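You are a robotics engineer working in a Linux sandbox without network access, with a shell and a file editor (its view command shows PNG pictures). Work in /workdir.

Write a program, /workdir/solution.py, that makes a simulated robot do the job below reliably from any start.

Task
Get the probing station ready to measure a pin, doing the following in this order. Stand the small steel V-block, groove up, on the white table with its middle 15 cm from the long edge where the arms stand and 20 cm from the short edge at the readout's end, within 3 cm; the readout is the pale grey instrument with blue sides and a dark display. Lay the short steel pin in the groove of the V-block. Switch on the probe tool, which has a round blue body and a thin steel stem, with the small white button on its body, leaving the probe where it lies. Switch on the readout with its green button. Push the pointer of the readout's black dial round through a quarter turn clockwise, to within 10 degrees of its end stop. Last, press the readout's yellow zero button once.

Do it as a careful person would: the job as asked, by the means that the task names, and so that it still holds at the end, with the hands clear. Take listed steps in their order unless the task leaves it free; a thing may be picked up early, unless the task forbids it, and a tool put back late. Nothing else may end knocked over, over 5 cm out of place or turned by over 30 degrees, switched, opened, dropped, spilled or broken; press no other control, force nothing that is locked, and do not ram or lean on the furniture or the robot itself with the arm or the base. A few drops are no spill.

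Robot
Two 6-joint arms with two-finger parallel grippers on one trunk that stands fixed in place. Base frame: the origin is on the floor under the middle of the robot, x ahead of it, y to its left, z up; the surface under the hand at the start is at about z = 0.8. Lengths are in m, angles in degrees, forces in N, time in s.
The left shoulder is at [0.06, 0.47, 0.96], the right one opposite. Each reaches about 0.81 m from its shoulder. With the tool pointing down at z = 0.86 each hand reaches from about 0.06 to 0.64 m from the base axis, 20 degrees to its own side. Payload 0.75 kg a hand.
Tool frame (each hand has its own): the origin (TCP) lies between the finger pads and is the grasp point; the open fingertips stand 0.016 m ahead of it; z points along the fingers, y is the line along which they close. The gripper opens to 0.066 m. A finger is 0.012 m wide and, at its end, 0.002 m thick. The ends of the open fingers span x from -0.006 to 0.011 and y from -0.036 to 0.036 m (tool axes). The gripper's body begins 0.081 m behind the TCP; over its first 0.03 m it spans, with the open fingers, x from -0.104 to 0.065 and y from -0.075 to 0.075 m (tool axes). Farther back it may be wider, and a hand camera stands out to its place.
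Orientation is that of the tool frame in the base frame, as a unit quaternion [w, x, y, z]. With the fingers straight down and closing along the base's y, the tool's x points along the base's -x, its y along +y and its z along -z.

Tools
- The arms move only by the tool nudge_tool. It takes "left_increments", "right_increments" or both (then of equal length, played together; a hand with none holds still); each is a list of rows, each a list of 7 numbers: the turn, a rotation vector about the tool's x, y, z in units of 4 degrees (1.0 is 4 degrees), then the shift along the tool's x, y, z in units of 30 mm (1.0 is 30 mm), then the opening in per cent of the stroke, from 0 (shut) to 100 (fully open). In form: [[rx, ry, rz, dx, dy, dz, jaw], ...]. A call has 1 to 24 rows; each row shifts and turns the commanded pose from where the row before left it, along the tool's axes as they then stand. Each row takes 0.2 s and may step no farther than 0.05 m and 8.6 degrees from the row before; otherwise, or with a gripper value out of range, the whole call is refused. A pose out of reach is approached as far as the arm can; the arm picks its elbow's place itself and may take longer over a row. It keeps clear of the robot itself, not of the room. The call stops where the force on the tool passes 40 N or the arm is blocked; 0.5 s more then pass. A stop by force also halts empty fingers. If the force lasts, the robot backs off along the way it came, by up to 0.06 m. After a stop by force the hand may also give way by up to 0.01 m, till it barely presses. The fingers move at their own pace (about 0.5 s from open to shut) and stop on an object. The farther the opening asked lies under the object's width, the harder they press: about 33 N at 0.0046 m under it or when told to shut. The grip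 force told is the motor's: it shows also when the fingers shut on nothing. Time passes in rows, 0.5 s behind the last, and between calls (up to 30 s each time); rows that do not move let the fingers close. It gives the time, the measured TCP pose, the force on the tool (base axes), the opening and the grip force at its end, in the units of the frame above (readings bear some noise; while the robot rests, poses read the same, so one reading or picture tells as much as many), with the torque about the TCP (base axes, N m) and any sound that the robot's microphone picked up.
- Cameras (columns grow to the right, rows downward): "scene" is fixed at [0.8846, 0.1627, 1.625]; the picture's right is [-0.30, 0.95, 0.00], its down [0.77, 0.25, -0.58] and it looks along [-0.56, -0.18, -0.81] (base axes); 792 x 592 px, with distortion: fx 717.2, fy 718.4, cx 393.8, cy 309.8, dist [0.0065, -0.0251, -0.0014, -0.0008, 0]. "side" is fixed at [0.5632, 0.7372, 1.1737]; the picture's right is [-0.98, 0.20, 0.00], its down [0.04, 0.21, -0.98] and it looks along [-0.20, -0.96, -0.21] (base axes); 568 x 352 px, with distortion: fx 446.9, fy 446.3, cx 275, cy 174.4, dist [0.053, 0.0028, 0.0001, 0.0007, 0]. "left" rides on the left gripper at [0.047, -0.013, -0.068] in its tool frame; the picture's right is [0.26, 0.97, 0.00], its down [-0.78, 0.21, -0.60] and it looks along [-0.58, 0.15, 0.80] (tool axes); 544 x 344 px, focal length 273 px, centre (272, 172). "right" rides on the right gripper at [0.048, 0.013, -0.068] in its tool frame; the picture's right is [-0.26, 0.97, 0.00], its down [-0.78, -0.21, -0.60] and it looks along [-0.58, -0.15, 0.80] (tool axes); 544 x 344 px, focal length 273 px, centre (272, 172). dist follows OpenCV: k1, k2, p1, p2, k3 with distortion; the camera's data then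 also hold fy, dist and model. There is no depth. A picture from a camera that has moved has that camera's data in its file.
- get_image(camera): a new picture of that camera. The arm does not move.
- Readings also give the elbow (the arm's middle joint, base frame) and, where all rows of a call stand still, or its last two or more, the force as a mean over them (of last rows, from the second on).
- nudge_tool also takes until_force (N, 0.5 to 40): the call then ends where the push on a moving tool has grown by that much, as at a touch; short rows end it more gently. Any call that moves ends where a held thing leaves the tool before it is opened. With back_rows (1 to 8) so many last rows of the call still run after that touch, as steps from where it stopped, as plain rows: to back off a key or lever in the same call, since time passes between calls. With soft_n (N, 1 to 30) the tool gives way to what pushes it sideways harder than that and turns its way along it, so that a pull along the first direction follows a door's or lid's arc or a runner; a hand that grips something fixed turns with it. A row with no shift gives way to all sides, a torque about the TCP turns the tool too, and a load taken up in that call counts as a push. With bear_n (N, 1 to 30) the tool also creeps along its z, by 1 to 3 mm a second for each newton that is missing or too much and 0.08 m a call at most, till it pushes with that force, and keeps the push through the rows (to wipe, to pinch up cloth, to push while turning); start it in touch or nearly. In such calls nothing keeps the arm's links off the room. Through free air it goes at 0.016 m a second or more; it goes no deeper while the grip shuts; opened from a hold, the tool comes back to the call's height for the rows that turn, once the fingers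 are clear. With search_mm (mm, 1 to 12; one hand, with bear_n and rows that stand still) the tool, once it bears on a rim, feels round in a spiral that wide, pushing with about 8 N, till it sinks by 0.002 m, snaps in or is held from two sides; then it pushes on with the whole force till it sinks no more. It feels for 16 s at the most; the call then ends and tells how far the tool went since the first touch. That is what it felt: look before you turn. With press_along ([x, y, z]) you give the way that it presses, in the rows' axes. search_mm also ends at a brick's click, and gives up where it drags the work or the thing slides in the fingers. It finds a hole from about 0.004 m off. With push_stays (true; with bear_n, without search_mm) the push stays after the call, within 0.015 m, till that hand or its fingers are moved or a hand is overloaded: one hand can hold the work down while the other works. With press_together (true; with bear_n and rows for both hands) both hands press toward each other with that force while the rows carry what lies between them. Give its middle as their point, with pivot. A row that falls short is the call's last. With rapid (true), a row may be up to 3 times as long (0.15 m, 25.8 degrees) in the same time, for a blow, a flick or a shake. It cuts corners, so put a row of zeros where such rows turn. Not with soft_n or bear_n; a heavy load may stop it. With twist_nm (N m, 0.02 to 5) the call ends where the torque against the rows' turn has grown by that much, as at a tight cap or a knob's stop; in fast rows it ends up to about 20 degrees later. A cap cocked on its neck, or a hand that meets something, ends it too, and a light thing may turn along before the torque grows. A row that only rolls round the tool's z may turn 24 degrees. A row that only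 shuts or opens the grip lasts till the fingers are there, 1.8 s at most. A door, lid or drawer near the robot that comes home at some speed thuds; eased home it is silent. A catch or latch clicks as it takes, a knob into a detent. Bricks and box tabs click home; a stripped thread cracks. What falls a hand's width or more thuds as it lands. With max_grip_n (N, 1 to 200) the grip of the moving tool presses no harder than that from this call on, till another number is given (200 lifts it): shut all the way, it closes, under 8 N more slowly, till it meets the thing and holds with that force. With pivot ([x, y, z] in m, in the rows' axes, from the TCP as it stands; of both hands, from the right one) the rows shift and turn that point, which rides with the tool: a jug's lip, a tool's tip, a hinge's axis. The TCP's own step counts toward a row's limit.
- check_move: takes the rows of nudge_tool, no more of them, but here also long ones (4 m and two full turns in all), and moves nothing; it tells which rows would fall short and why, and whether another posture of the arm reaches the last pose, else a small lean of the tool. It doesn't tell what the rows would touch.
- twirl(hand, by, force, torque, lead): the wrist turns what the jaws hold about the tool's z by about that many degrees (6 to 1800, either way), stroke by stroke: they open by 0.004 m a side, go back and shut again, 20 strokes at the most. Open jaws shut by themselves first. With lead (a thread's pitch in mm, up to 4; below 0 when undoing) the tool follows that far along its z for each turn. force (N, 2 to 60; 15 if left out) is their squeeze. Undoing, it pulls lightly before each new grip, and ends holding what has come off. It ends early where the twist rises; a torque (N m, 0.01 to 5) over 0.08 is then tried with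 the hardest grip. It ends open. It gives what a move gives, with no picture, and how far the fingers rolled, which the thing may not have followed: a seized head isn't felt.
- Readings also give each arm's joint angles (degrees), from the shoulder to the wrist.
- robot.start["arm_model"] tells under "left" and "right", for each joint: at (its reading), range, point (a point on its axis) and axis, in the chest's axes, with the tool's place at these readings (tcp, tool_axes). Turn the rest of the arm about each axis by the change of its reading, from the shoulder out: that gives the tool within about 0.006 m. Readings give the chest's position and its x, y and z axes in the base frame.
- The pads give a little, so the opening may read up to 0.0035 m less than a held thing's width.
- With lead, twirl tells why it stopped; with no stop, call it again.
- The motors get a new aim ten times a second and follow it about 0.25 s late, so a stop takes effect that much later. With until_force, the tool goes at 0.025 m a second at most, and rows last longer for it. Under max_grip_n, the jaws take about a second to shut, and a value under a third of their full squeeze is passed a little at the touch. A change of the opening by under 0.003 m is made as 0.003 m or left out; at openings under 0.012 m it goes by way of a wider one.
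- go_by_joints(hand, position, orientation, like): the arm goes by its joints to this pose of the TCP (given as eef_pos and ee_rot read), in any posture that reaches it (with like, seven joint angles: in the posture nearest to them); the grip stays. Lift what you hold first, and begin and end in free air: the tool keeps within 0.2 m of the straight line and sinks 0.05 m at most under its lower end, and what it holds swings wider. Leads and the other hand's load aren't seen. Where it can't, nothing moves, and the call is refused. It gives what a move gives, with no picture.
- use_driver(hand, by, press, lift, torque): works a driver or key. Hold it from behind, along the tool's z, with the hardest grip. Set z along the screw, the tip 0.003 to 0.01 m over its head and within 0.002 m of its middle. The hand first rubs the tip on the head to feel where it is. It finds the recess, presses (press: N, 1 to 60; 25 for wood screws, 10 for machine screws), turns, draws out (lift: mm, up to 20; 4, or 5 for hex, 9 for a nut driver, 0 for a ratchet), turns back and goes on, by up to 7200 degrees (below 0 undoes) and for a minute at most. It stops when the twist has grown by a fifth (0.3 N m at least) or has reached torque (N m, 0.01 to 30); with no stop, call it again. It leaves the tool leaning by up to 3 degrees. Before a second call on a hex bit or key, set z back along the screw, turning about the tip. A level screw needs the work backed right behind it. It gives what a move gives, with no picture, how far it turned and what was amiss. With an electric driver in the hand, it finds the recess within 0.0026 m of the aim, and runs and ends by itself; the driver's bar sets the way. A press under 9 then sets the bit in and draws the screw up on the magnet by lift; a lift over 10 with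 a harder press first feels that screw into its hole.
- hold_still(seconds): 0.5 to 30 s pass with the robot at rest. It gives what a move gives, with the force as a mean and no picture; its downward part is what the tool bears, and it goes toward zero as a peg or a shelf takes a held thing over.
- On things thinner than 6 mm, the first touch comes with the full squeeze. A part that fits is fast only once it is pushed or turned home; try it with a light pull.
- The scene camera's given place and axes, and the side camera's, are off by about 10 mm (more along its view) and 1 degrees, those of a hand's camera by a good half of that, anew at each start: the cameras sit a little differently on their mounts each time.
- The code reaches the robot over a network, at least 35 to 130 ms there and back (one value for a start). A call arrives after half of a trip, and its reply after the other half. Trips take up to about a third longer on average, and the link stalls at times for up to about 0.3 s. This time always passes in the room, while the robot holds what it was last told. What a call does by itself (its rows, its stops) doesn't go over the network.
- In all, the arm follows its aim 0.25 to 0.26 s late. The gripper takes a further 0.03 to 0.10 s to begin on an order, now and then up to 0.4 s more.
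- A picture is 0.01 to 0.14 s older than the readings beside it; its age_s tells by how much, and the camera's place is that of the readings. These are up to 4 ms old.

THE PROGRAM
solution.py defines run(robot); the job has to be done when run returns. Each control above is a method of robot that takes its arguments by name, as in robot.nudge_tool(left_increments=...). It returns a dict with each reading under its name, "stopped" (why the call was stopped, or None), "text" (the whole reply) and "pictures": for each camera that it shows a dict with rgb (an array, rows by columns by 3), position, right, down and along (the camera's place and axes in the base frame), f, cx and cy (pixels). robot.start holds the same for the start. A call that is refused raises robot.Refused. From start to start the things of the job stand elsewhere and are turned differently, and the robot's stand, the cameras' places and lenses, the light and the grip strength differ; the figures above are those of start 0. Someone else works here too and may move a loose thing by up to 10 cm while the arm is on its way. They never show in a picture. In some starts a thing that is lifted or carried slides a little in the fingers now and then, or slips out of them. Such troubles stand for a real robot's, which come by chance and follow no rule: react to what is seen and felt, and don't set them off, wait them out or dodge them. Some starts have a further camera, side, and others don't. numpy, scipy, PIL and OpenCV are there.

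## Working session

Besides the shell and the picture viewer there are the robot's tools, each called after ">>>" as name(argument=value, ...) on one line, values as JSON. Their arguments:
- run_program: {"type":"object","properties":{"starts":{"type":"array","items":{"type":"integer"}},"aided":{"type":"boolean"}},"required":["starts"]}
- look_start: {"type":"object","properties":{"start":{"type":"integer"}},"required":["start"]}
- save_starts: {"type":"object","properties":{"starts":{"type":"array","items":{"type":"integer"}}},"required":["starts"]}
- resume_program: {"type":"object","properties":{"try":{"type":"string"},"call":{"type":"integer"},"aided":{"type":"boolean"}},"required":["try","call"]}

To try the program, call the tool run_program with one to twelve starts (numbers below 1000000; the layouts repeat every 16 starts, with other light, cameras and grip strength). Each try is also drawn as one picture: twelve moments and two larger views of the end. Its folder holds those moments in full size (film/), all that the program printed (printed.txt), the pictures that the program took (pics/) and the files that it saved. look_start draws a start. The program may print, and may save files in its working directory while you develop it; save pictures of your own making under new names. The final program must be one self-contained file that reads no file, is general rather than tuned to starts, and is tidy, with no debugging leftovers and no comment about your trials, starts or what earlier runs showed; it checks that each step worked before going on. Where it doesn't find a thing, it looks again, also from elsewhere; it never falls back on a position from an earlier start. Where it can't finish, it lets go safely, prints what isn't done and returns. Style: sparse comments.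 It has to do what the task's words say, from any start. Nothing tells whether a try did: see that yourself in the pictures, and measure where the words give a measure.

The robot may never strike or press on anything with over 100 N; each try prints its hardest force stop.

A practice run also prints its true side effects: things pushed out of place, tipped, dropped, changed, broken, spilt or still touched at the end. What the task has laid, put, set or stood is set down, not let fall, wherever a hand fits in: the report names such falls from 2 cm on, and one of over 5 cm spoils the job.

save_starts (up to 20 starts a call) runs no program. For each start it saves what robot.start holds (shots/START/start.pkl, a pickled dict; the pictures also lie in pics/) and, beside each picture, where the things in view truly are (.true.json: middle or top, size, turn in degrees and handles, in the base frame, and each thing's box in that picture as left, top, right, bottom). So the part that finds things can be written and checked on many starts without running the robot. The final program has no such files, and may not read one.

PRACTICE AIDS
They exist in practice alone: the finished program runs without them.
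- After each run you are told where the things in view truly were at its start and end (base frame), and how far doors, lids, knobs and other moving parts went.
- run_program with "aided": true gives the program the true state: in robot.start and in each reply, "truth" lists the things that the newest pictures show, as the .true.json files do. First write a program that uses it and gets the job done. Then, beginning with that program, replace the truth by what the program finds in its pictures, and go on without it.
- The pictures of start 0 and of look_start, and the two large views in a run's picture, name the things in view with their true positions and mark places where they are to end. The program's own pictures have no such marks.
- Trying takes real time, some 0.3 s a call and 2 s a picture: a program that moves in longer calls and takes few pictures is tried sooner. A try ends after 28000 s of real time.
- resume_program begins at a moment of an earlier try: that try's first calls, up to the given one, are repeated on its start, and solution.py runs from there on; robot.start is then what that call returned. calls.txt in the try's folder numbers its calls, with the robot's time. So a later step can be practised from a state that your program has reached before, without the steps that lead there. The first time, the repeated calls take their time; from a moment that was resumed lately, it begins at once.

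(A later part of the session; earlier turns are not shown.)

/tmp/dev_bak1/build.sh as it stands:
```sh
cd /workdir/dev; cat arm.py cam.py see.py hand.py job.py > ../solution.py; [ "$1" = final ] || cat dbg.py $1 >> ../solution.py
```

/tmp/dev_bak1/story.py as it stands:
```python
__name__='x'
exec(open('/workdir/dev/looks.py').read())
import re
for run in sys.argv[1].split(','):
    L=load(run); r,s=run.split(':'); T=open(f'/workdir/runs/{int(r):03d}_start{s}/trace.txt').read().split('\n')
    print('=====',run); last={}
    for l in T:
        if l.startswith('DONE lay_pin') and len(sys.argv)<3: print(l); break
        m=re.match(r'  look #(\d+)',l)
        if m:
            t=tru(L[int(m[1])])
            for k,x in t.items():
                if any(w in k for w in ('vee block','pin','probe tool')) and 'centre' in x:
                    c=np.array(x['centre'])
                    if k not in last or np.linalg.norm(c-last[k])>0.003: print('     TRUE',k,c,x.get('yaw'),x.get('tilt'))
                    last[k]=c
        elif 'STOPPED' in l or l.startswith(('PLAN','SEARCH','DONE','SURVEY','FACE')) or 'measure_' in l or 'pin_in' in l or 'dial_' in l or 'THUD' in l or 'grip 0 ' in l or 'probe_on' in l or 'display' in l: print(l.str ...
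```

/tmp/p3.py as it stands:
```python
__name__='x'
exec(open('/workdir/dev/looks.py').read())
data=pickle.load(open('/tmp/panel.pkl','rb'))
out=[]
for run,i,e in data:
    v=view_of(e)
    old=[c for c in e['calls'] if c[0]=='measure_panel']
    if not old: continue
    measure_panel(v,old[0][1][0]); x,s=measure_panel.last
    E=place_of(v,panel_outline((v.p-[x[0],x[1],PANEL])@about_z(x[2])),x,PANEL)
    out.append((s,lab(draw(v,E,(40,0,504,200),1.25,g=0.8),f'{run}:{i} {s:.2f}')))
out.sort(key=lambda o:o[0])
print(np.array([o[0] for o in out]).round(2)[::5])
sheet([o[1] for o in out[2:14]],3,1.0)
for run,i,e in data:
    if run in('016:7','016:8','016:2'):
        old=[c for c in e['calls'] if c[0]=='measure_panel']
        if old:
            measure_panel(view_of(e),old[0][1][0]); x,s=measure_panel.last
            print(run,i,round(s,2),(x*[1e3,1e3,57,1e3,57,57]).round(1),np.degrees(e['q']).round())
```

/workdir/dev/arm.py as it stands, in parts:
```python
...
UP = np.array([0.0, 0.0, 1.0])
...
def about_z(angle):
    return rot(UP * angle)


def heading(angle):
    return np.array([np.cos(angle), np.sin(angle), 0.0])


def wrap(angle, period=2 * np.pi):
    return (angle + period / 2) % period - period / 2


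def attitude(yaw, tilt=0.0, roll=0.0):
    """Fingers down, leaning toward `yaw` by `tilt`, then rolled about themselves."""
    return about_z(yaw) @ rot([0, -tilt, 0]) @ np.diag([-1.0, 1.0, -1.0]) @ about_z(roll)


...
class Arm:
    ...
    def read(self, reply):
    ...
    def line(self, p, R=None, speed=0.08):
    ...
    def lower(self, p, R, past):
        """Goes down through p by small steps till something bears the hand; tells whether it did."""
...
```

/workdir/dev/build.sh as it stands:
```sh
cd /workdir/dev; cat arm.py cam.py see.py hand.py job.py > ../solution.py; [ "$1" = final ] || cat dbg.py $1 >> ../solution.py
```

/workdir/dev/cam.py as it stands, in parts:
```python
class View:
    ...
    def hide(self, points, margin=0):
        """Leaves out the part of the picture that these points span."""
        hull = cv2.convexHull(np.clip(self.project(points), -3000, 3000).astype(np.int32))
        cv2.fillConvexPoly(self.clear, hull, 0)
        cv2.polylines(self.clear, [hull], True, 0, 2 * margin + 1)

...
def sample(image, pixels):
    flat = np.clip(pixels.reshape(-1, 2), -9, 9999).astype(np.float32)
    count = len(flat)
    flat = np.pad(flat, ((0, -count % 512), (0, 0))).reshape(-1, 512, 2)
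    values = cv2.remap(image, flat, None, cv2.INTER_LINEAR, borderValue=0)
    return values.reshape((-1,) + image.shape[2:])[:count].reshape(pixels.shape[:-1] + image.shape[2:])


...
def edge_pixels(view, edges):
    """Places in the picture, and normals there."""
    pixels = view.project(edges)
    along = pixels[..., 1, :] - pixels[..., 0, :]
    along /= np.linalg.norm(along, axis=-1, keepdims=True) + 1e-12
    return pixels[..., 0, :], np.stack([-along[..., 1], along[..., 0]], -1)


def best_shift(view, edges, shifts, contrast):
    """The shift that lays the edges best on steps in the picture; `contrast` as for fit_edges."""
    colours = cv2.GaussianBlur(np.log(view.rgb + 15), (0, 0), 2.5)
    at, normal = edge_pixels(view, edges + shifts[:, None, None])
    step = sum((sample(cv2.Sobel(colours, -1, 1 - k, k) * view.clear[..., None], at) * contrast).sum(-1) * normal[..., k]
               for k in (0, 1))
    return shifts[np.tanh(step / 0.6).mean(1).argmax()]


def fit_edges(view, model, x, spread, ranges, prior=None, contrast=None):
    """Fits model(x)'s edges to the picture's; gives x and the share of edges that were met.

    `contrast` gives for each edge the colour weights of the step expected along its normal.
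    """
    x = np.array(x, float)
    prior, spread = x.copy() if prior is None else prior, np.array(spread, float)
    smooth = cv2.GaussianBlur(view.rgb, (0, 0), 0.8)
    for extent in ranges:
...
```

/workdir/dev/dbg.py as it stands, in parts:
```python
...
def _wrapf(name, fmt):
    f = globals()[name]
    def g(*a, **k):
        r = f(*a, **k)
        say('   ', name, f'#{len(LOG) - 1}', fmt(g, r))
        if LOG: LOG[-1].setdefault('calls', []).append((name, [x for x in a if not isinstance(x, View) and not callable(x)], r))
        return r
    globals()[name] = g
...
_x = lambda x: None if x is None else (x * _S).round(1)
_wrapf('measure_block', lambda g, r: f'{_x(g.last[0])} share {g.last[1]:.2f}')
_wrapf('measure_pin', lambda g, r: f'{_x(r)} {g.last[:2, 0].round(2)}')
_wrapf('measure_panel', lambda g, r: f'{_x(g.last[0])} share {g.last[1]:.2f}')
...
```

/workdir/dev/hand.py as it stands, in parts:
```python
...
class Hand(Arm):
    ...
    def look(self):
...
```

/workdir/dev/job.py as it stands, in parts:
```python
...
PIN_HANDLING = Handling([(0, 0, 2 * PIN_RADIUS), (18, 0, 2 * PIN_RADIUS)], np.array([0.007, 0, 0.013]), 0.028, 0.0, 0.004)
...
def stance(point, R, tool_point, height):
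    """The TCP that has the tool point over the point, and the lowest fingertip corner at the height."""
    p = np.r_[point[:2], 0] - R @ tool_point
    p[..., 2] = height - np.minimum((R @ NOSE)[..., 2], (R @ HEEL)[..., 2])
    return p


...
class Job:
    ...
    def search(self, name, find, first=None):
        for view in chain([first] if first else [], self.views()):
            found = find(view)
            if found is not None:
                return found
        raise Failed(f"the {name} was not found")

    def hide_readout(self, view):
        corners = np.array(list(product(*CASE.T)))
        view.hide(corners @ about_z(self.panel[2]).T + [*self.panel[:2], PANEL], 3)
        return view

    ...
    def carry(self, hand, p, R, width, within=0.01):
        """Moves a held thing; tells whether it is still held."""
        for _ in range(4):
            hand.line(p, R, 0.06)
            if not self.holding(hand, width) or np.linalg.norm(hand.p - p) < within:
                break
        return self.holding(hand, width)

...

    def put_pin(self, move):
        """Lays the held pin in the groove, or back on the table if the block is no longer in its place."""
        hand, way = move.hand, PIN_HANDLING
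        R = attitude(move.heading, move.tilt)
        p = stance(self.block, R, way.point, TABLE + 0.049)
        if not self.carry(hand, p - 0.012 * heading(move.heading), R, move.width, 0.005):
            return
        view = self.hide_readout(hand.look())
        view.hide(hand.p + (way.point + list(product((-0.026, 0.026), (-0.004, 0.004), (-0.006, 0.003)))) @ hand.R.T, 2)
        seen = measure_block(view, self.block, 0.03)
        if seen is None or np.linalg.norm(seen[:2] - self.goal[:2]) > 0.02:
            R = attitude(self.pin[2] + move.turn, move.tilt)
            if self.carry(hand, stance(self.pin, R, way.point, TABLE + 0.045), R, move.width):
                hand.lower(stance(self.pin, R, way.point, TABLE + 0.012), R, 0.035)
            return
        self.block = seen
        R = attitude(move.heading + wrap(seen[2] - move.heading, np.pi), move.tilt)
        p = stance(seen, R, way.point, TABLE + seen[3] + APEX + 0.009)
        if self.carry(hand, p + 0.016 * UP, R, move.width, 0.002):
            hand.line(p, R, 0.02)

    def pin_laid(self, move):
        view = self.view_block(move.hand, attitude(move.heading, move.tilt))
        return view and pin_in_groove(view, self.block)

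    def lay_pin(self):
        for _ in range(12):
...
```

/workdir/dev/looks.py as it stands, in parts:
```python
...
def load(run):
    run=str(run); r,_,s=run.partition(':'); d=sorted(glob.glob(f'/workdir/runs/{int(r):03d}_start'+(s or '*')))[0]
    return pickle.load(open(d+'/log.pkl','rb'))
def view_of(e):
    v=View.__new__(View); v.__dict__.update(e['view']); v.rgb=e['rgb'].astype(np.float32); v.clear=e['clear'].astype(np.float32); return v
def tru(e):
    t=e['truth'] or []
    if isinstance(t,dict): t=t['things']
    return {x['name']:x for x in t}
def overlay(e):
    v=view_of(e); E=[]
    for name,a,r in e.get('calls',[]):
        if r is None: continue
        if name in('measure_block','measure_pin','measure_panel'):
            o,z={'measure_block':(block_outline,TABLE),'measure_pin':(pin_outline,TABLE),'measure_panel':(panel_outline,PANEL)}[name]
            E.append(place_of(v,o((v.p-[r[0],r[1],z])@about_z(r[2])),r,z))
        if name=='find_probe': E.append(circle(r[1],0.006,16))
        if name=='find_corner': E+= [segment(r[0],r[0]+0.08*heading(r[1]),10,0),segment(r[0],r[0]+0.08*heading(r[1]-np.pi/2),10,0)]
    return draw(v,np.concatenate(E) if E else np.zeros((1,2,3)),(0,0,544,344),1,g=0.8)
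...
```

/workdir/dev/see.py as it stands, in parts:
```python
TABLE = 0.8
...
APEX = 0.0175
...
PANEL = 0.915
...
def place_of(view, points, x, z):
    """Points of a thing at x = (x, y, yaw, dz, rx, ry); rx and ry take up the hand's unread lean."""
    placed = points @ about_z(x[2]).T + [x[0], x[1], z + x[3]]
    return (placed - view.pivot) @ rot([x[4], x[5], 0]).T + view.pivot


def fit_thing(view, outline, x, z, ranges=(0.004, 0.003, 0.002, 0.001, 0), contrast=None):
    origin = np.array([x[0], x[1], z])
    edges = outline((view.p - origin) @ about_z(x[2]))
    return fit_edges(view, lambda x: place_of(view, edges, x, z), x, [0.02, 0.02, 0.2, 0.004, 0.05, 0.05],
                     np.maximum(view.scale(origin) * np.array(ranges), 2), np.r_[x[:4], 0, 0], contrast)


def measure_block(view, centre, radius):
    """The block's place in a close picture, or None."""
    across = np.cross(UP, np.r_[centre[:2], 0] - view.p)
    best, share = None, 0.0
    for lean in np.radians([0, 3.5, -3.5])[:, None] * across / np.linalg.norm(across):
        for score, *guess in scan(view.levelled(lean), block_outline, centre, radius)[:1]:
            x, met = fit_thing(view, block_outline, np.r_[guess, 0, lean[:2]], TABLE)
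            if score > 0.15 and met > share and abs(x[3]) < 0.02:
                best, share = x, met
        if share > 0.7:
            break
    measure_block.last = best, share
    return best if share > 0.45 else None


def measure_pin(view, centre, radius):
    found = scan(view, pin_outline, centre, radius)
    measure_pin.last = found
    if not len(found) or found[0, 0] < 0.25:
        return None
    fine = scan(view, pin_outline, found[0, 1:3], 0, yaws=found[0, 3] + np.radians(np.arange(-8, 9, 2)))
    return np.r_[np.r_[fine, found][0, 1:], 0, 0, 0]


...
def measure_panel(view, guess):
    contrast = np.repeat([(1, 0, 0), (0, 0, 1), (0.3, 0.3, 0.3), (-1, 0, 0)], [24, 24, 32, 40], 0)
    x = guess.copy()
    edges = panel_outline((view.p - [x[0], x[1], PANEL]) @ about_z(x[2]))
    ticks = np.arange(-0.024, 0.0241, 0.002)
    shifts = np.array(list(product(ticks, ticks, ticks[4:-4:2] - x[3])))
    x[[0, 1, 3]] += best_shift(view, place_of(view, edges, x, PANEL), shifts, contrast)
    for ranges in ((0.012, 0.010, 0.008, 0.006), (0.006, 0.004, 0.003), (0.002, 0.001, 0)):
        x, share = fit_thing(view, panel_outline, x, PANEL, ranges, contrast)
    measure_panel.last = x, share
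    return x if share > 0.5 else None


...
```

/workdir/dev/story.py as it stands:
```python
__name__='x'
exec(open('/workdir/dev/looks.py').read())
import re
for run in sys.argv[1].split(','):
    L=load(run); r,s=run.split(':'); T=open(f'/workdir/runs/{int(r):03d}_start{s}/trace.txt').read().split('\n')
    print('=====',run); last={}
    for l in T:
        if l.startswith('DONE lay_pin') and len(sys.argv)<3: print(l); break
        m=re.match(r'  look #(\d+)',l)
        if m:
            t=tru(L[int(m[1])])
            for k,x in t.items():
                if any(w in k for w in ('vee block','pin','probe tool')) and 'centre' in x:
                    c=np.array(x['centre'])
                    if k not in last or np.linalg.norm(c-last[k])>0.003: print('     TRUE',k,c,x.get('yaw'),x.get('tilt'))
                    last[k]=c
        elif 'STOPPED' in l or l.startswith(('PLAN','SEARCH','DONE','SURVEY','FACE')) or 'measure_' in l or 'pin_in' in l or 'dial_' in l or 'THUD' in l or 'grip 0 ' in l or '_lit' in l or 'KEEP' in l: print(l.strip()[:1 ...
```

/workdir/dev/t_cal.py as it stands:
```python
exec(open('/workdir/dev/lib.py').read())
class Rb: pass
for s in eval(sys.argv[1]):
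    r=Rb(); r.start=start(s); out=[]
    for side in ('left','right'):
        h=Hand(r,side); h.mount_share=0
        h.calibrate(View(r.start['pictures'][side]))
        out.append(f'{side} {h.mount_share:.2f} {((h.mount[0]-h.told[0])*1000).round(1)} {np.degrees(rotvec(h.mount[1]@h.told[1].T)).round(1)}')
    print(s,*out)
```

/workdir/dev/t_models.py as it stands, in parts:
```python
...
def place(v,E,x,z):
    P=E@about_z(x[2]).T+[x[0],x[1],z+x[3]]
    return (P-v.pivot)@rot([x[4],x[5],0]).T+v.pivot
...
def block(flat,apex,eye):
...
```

```bash
cd /workdir; export OMP_NUM_THREADS=1; cat > dev/ed.py <<'EOF'
def sub(s,a,b):
    assert s.count(a)==1,(s.count(a),a)
    return s.replace(a,b)
def between(s,a,b,new):
    i=s.index(a); j=s.index(b,i)
    return s[:i]+new+s[j:]
class F:
    def __init__(self,n): self.n=f'/workdir/dev/{n}.py'; self.s=open(self.n).read()
    def __enter__(self): return self
    def __exit__(self,t,*a):
        if t is None: open(self.n,'w').write(self.s)
    def sub(self,a,b): self.s=sub(self.s,a,b)
    def between(self,a,b,new): self.s=between(self.s,a,b,new)
EOF
python3 - <<'EOF'
exec(open('/workdir/dev/ed.py').read())
with F('cam') as f:
    f.between('def best_shift','def fit_edges','''def best_shift(view, edges, shifts, contrast=None):
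    """The shift that lays the edges best on steps in the picture; `contrast` as for fit_edges."""
    colours = cv2.GaussianBlur(np.log(view.rgb + 15), (0, 0), 1.5 if contrast is None else 2.5)
    at, normal = edge_pixels(view, edges + shifts[:, None, None])
    step = sum(sample(cv2.Sobel(colours, -1, 1 - k, k), at) * normal[..., k, None] for k in (0, 1))
    strength = np.abs(step.mean(-1)) / 0.12 if contrast is None else (step * contrast).sum(-1) / 0.6
    seen = sample(view.clear, at)
    return shifts[((np.tanh(strength) * seen).sum(1) / np.maximum(seen.sum(1), 0.5 * len(edges))).argmax()]


''')
with F('see') as f:
    f.sub('''def measure_block(view''','''def shift_thing(view, outline, x, z, steps, heights, contrast=None):
    edges = place_of(view, outline((view.p - [x[0], x[1], z]) @ about_z(x[2])), x, z)
    shift = best_shift(view, edges, np.array(list(product(steps, steps, heights - x[3]))), contrast)
    return x + np.insert(np.r_[shift, 0, 0], 2, 0)


def measure_block(view''')
    f.sub('''def measure_pin(view''','''def remeasure_block(view, block):
    """The block's place, if it is still near the given one; half of it may be hidden."""
    fits = []
    for turn in (0, 0.08, -0.08):
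        x = shift_thing(view, block_outline, np.r_[block[:2], block[2] + turn, 0, 0, 0], TABLE,
                        np.linspace(-0.024, 0.024, 49), np.linspace(-0.006, 0.006, 3))
        fits.append(fit_thing(view, block_outline, x, TABLE))
    x, share = remeasure_block.last = max(fits, key=lambda fit: fit[1])
    return x if share > 0.5 else None


def measure_pin(view''')
    f.between('    x = guess.copy()','    for ranges in ((0.012','''    x = shift_thing(view, panel_outline, guess, PANEL, np.linspace(-0.024, 0.024, 25), np.linspace(-0.016, 0.016, 9),
                    contrast)
''')
with F('job') as f:
    f.between('    def put_pin','    def pin_laid','''    def put_pin(self, move):
        """Lays the held pin in the groove, or back on the table if the block is no longer in its place."""
        hand, way = move.hand, PIN_HANDLING
        R = attitude(move.heading, move.tilt)
        held = way.point + list(product((-0.026, 0.026), (-0.004, 0.004), (-0.006, 0.003)))
        for short in (0.012, 0.0, 0.024):
            p = stance(self.block, R, way.point, TABLE + 0.049) - short * heading(move.heading)
            if not self.carry(hand, p, R, move.width, 0.005):
                return
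            view = self.hide_readout(hand.look())
            view.hide(hand.p + held @ hand.R.T, 2)
            seen = remeasure_block(view, self.block)
            if seen is not None and np.linalg.norm(seen[:2] - self.goal[:2]) < 0.024:
                break
        else:
            R = attitude(self.pin[2] + move.turn, move.tilt)
            if self.carry(hand, stance(self.pin, R, way.point, TABLE + 0.045), R, move.width):
                hand.lower(stance(self.pin, R, way.point, TABLE + 0.012), R, 0.035)
            return
        self.block = seen
        R = attitude(move.heading + wrap(seen[2] - move.heading, np.pi), move.tilt)
        p = stance(seen, R, way.point, TABLE + seen[3] + APEX + 0.009)
        if self.carry(hand, p + 0.016 * UP, R, move.width, 0.002):
            hand.line(p, R, 0.02)

''')
with F('dbg') as f:
    f.sub("_wrapf('measure_pin'","_wrapf('remeasure_block', lambda g, r: f'{_x(g.last[0])} share {g.last[1]:.2f}')\n_wrapf('measure_pin'")
with F('looks') as f:
    f.sub("        if name in('measure_block'","        name=name.replace('remeasure','measure')\n        if name in('measure_block'")
EOF
cat > /tmp/p10.py <<'EOF'
__name__='x'
exec(open('/workdir/dev/looks.py').read())
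D=pickle.load(open('/tmp/held.pkl','rb')); o=[]
for s,i,e,g,ref in D:
    view=view_of(e)
    view.hide(e['p'] + (PIN_HANDLING.point + list(product((-0.026, 0.026), (-0.004, 0.004), (-0.006, 0.003)))) @ e['R'].T, 2)
    remeasure_block(view,g); x,sh=remeasure_block.last; a=heading(x[2]); d=np.r_[x[:2]-ref,0]
    o.append((sh,d@a*1e3,np.cross(a,d)[2]*1e3))
print(np.array(o).T.round(2))
EOF
time python3 /tmp/p10.py; python3 /tmp/p3.py | head -1; python3 dev/t_cal.py 'range(0,56,4)' | awk '{print $3}' | tr '\n' ' '; python3 dev/story.py 17:14,17:8 all | sed -n '/DONE lay_pin/,/=====/p' | cut -c1-120
```

```text
[[ 0.71  0.78  0.89  0.81  0.71  0.8   0.77  0.75  0.84  0.74  0.76  0.71  0.81  0.78  0.79  0.6   0.7   0.64  0.7   0.8   0.77  0.74  0.84  0.83  0.76  0.77  0.73  0.82  0.78  0.92  0.89  0.91
   0.79]
 [-2.66  0.58 -3.11  0.64  1.46 -3.92 -3.16  1.75  4.37  1.57  1.75 -0.25  1.17  3.64  1.91  4.24  2.33  3.49  0.59  0.68  1.82  3.59  8.61 -1.12 -0.44 -2.34 -4.36 -6.68 -7.69 -0.82 -3.05 -4.97
   2.17]
 [-1.63  0.58  0.16  0.11 -1.29  0.   -0.28  0.1  -0.06  1.13 -0.53 -1.14 -0.91 -0.17 -0.48 -1.1   0.45  0.51  0.11 -0.59 -0.45  0.9  -0.91 -0.98 -0.07 -1.   -0.51 -0.78  0.05  0.02  0.27 -0.26
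   0.03]]
[0.22 0.58 0.63 0.69 0.71 0.73 0.74 0.75 0.75 0.77 0.77 0.79 0.8  0.8  0.82 0.82 0.83 0.83 0.85 0.86 0.87 0.91 0.94]
0.94 0.86 0.99 1.00 0.92 0.94 0.91 0.96 1.00 0.99 0.95 1.00 0.92 0.86 DONE lay_pin t=179.5
KEEP [[0.4583 0.405  0.0828 1.0472]] [[0.018  0.0012]]
PLAN left tilt 8 turn 180 heading 310 to [0.387 0.082] cost 0.4
measure_block #14 [395.9  83.7  54.6  -7.2   3.4  -3.4] share 0.74
measure_block #15 [398.7  85.   53.2  -5.6   1.1  -0.1] share 0.80
DONE stand_block t=193.5
PLAN left tilt 8 turn 180 heading 233 to [0.399 0.085] cost 0.8
measure_block #16 [396.1  83.   54.2  -8.6   2.4  -3.6] share 0.72
pin_in_groove #16 True 0.22
DONE keep_block t=195.4
grip 0 -> 0.0
probe_lit #20 True 0.043
DONE switch_probe t=219.9
FACE left tilt 58 heading -20 y-up -0.12
grip 0 -> 0.0
measure_panel #21 [636.7  51.6  -5.2   0.9   5.8  -3.3] share 0.73
grip 0 -> 0.0
measure_panel #22 [634.9  50.1  -5.7   0.9   5.6  -3.2] share 0.72
grip 0 -> 0.0
display_lit #23 True 0.121
DONE switch_readout t=245.3
grip 0 -> 0.0
measure_panel #24 [642.1  51.8  -4.7   5.8   5.6  -2. ] share 0.84
dial_angle #24 1 0.614
grip 0 -> 0.0
measure_panel #25 [641.4  52.9  -4.8   3.6   6.   -3.9] share 0.84
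dial_angle #25 90 0.535
DONE turn_dial t=275.2
grip 0 -> 0.0
measure_panel #26 [637.8  51.3  -5.4   1.7   5.5  -3.5] share 0.71
grip 0 -> 0.0
DONE zero t=282.4
KEEP [[0.456  0.405  0.0828 1.0472]] [[0.018  0.0012]]
PLAN left tilt 8 turn 180 heading 310 to [0.387 0.082] cost 0.4
measure_block #27 [397.4  83.8  54.5  -6.5   4.2  -2.7] share 0.68
measure_block #28 [398.8  85.5  53.4  -5.6   1.6   0.6] share 0.73
DONE stand_block t=297.6
PLAN left tilt 8 turn 180 heading 233 to [0.399 0.085] cost 0.8
measure_block #29 [398.3  84.9  53.8  -6.6   2.8  -0.8] share 0.75
pin_in_groove #29 True 0.22
DONE keep_block t=299.4
===== 17:8
DONE lay_pin t=91.0
KEEP [[0.5472 0.3873 0.0784 2.3562]] [[0.0072 0.0012]]
DONE keep_block t=97.0
grip 0 -> 0.0
probe_lit #11 True 0.057
DONE switch_probe t=116.1
FACE left tilt 58 heading -25 y-up -0.12
grip 0 -> 0.0
measure_panel #12 [640.8  61.5  -3.5   1.4   2.8  -2.2] share 0.82
grip 0 -> 0.0
measure_panel #13 [637.6  61.3  -4.    0.    2.9  -1.6] share 0.74
grip 0 -> 0.0
display_lit #14 True 0.235
DONE switch_readout t=144.2
grip 0 -> 0.0
measure_panel #15 [643.5  62.4  -3.4   4.8   3.   -0.2] share 0.84
dial_angle #15 2 0.401
grip 0 -> 0.0
measure_panel #16 [642.4  62.8  -3.6   2.8   3.2  -2.1] share 0.76
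dial_angle #16 88 0.322
DONE turn_dial t=173.3
grip 0 -> 0.0
measure_panel #17 [639.6  61.5  -3.8   1.    2.9  -2. ] share 0.75
grip 0 -> 0.0
DONE zero t=184.6
KEEP [[0.5544 0.3873 0.0784 2.3562]] [[0.0072 0.0012]]
DONE keep_block t=190.2
real	0m17.854s
user	0m17.120s
sys	0m1.511s
```

```bash
cd /workdir; sh dev/build.sh; cat > dev/res.py <<'EOF'
__name__='x'
exec(open('/workdir/dev/looks.py').read())
import re
for d in sorted(glob.glob(f'/workdir/runs/{int(sys.argv[1]):03d}_start*'),key=lambda d:int(d.split('start')[1])):
    T=open(d+'/trace.txt').read(); L=pickle.load(open(d+'/log.pkl','rb')); t={}
    for e in L: t.update(tru(e))
    out=d.split('start')[1]+' '
    if 'table readout end' in t and 'vee block' in t:
        e=t['table readout end']; g=np.array(e['top'])+about_z(np.radians(e['yaw']+90))@[0,0.16,0]
        b=np.array(t['vee block']['centre']); p=np.array(t['steel dowel pin']['centre'])
        est=np.array(re.search(r'SURVEY goal \[(.*?)\]',T)[1].split(),float)
        out+='goal err %s block err %.0f pin off %.0f'%(((est-g)[:2]*1e3).round(),np.linalg.norm((b-g)[:2])*1e3,np.linalg.norm((p-b)[:2])*1e3)
    f=lambda pat:' '.join(re.findall(pat,T))
    print(out,'| grips',f(r'grip 0 -> (0.0\d*[1-9]\d*)'),'| held',f(r'remeasure_block.*share (\S+)'),'| groove',f(r'pin_in_groove #\d+ \w+ (\S+)'),'| lcd',f(r'probe_lit #\d+ \w+ (\S+)'),'| panel',min(re.findall(r'measure_panel.*share (\S+)',T) or ['-']),'| dial',f(r'dial_angle #\d+ (\S+)'),'| clicks',len(re.findall(r'line.*CLICK',T)),'| stops',f(r'STOPPED.*?: the (\w+)'),'| searches',T.count('SEARCH')-3,'thud',T.count('THUD'))
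EOF
python3 dev/res.py 17 | cut -c1-200
```

```text
3 goal err [-8.  8.] block err 9 pin off 176 | grips 0.0401 0.0399 0.0061 0.0066 0.0063 0.0061 0.0065 0.0058 0.0065 0.0065 0.0065 0.0065 0.0065 0.0065 | held  | groove 0.02 0.02 0.02 0.02 0.02 0.02 0.
7 goal err [ 5. -0.] block err 6 pin off 1 | grips 0.0395 0.0065 0.0065 0.0061 0.0065 0.0065 0.0065 0.0065 0.0065 | held  | groove 0.01 0.02 0.02 0.02 0.02 0.02 0.02 0.21 | lcd 0.182 | panel 0.73 | di
8 goal err [ 0. -3.] block err 7 pin off 1 | grips 0.0401 0.0062 | held  | groove 0.16 | lcd 0.057 | panel 0.74 | dial 2 88 | clicks 3 | stops  | searches 0 thud 0
11 goal err [1. 1.] block err 4 pin off 4 | grips 0.0398 0.0067 0.0067 0.0067 0.0067 0.0063 | held  | groove 0.02 0.02 0.01 0.02 0.19 | lcd 0.080 | panel 0.73 | dial -1 89 | clicks 3 | stops  | search
12 goal err [-1. -2.] block err 3 pin off 4 | grips 0.0395 0.0066 0.0066 0.0066 | held  | groove 0.02 0.02 0.27 | lcd 0.071 | panel 0.77 | dial -1 87 | clicks 3 | stops  | searches 0 thud 0
13 goal err [-4. -2.] block err 5 pin off 178 | grips 0.0499 0.0065 0.0067 0.0067 0.0067 0.0065 0.0065 0.0065 0.0067 0.0065 0.0067 0.0067 0.0067 | held  | groove 0.02 0.02 0.02 0.02 0.02 0.02 0.02 0.0
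14 goal err [7. 2.] block err 15 pin off 9 | grips 0.0397 0.0067 0.0067 | held  | groove 0.02 0.23 0.22 0.22 | lcd 0.043 | panel 0.71 | dial 1 90 | clicks 3 | stops  | searches 0 thud 0
15 goal err [6. 7.] block err 8 pin off 181 | grips 0.0396 0.0066 0.0064 0.0064 0.0066 0.0066 0.0066 0.0066 0.0062 0.0066 0.0066 0.0066 0.0062 | held  | groove 0.02 0.02 0.02 0.01 0.02 0.02 0.02 0.01 
```

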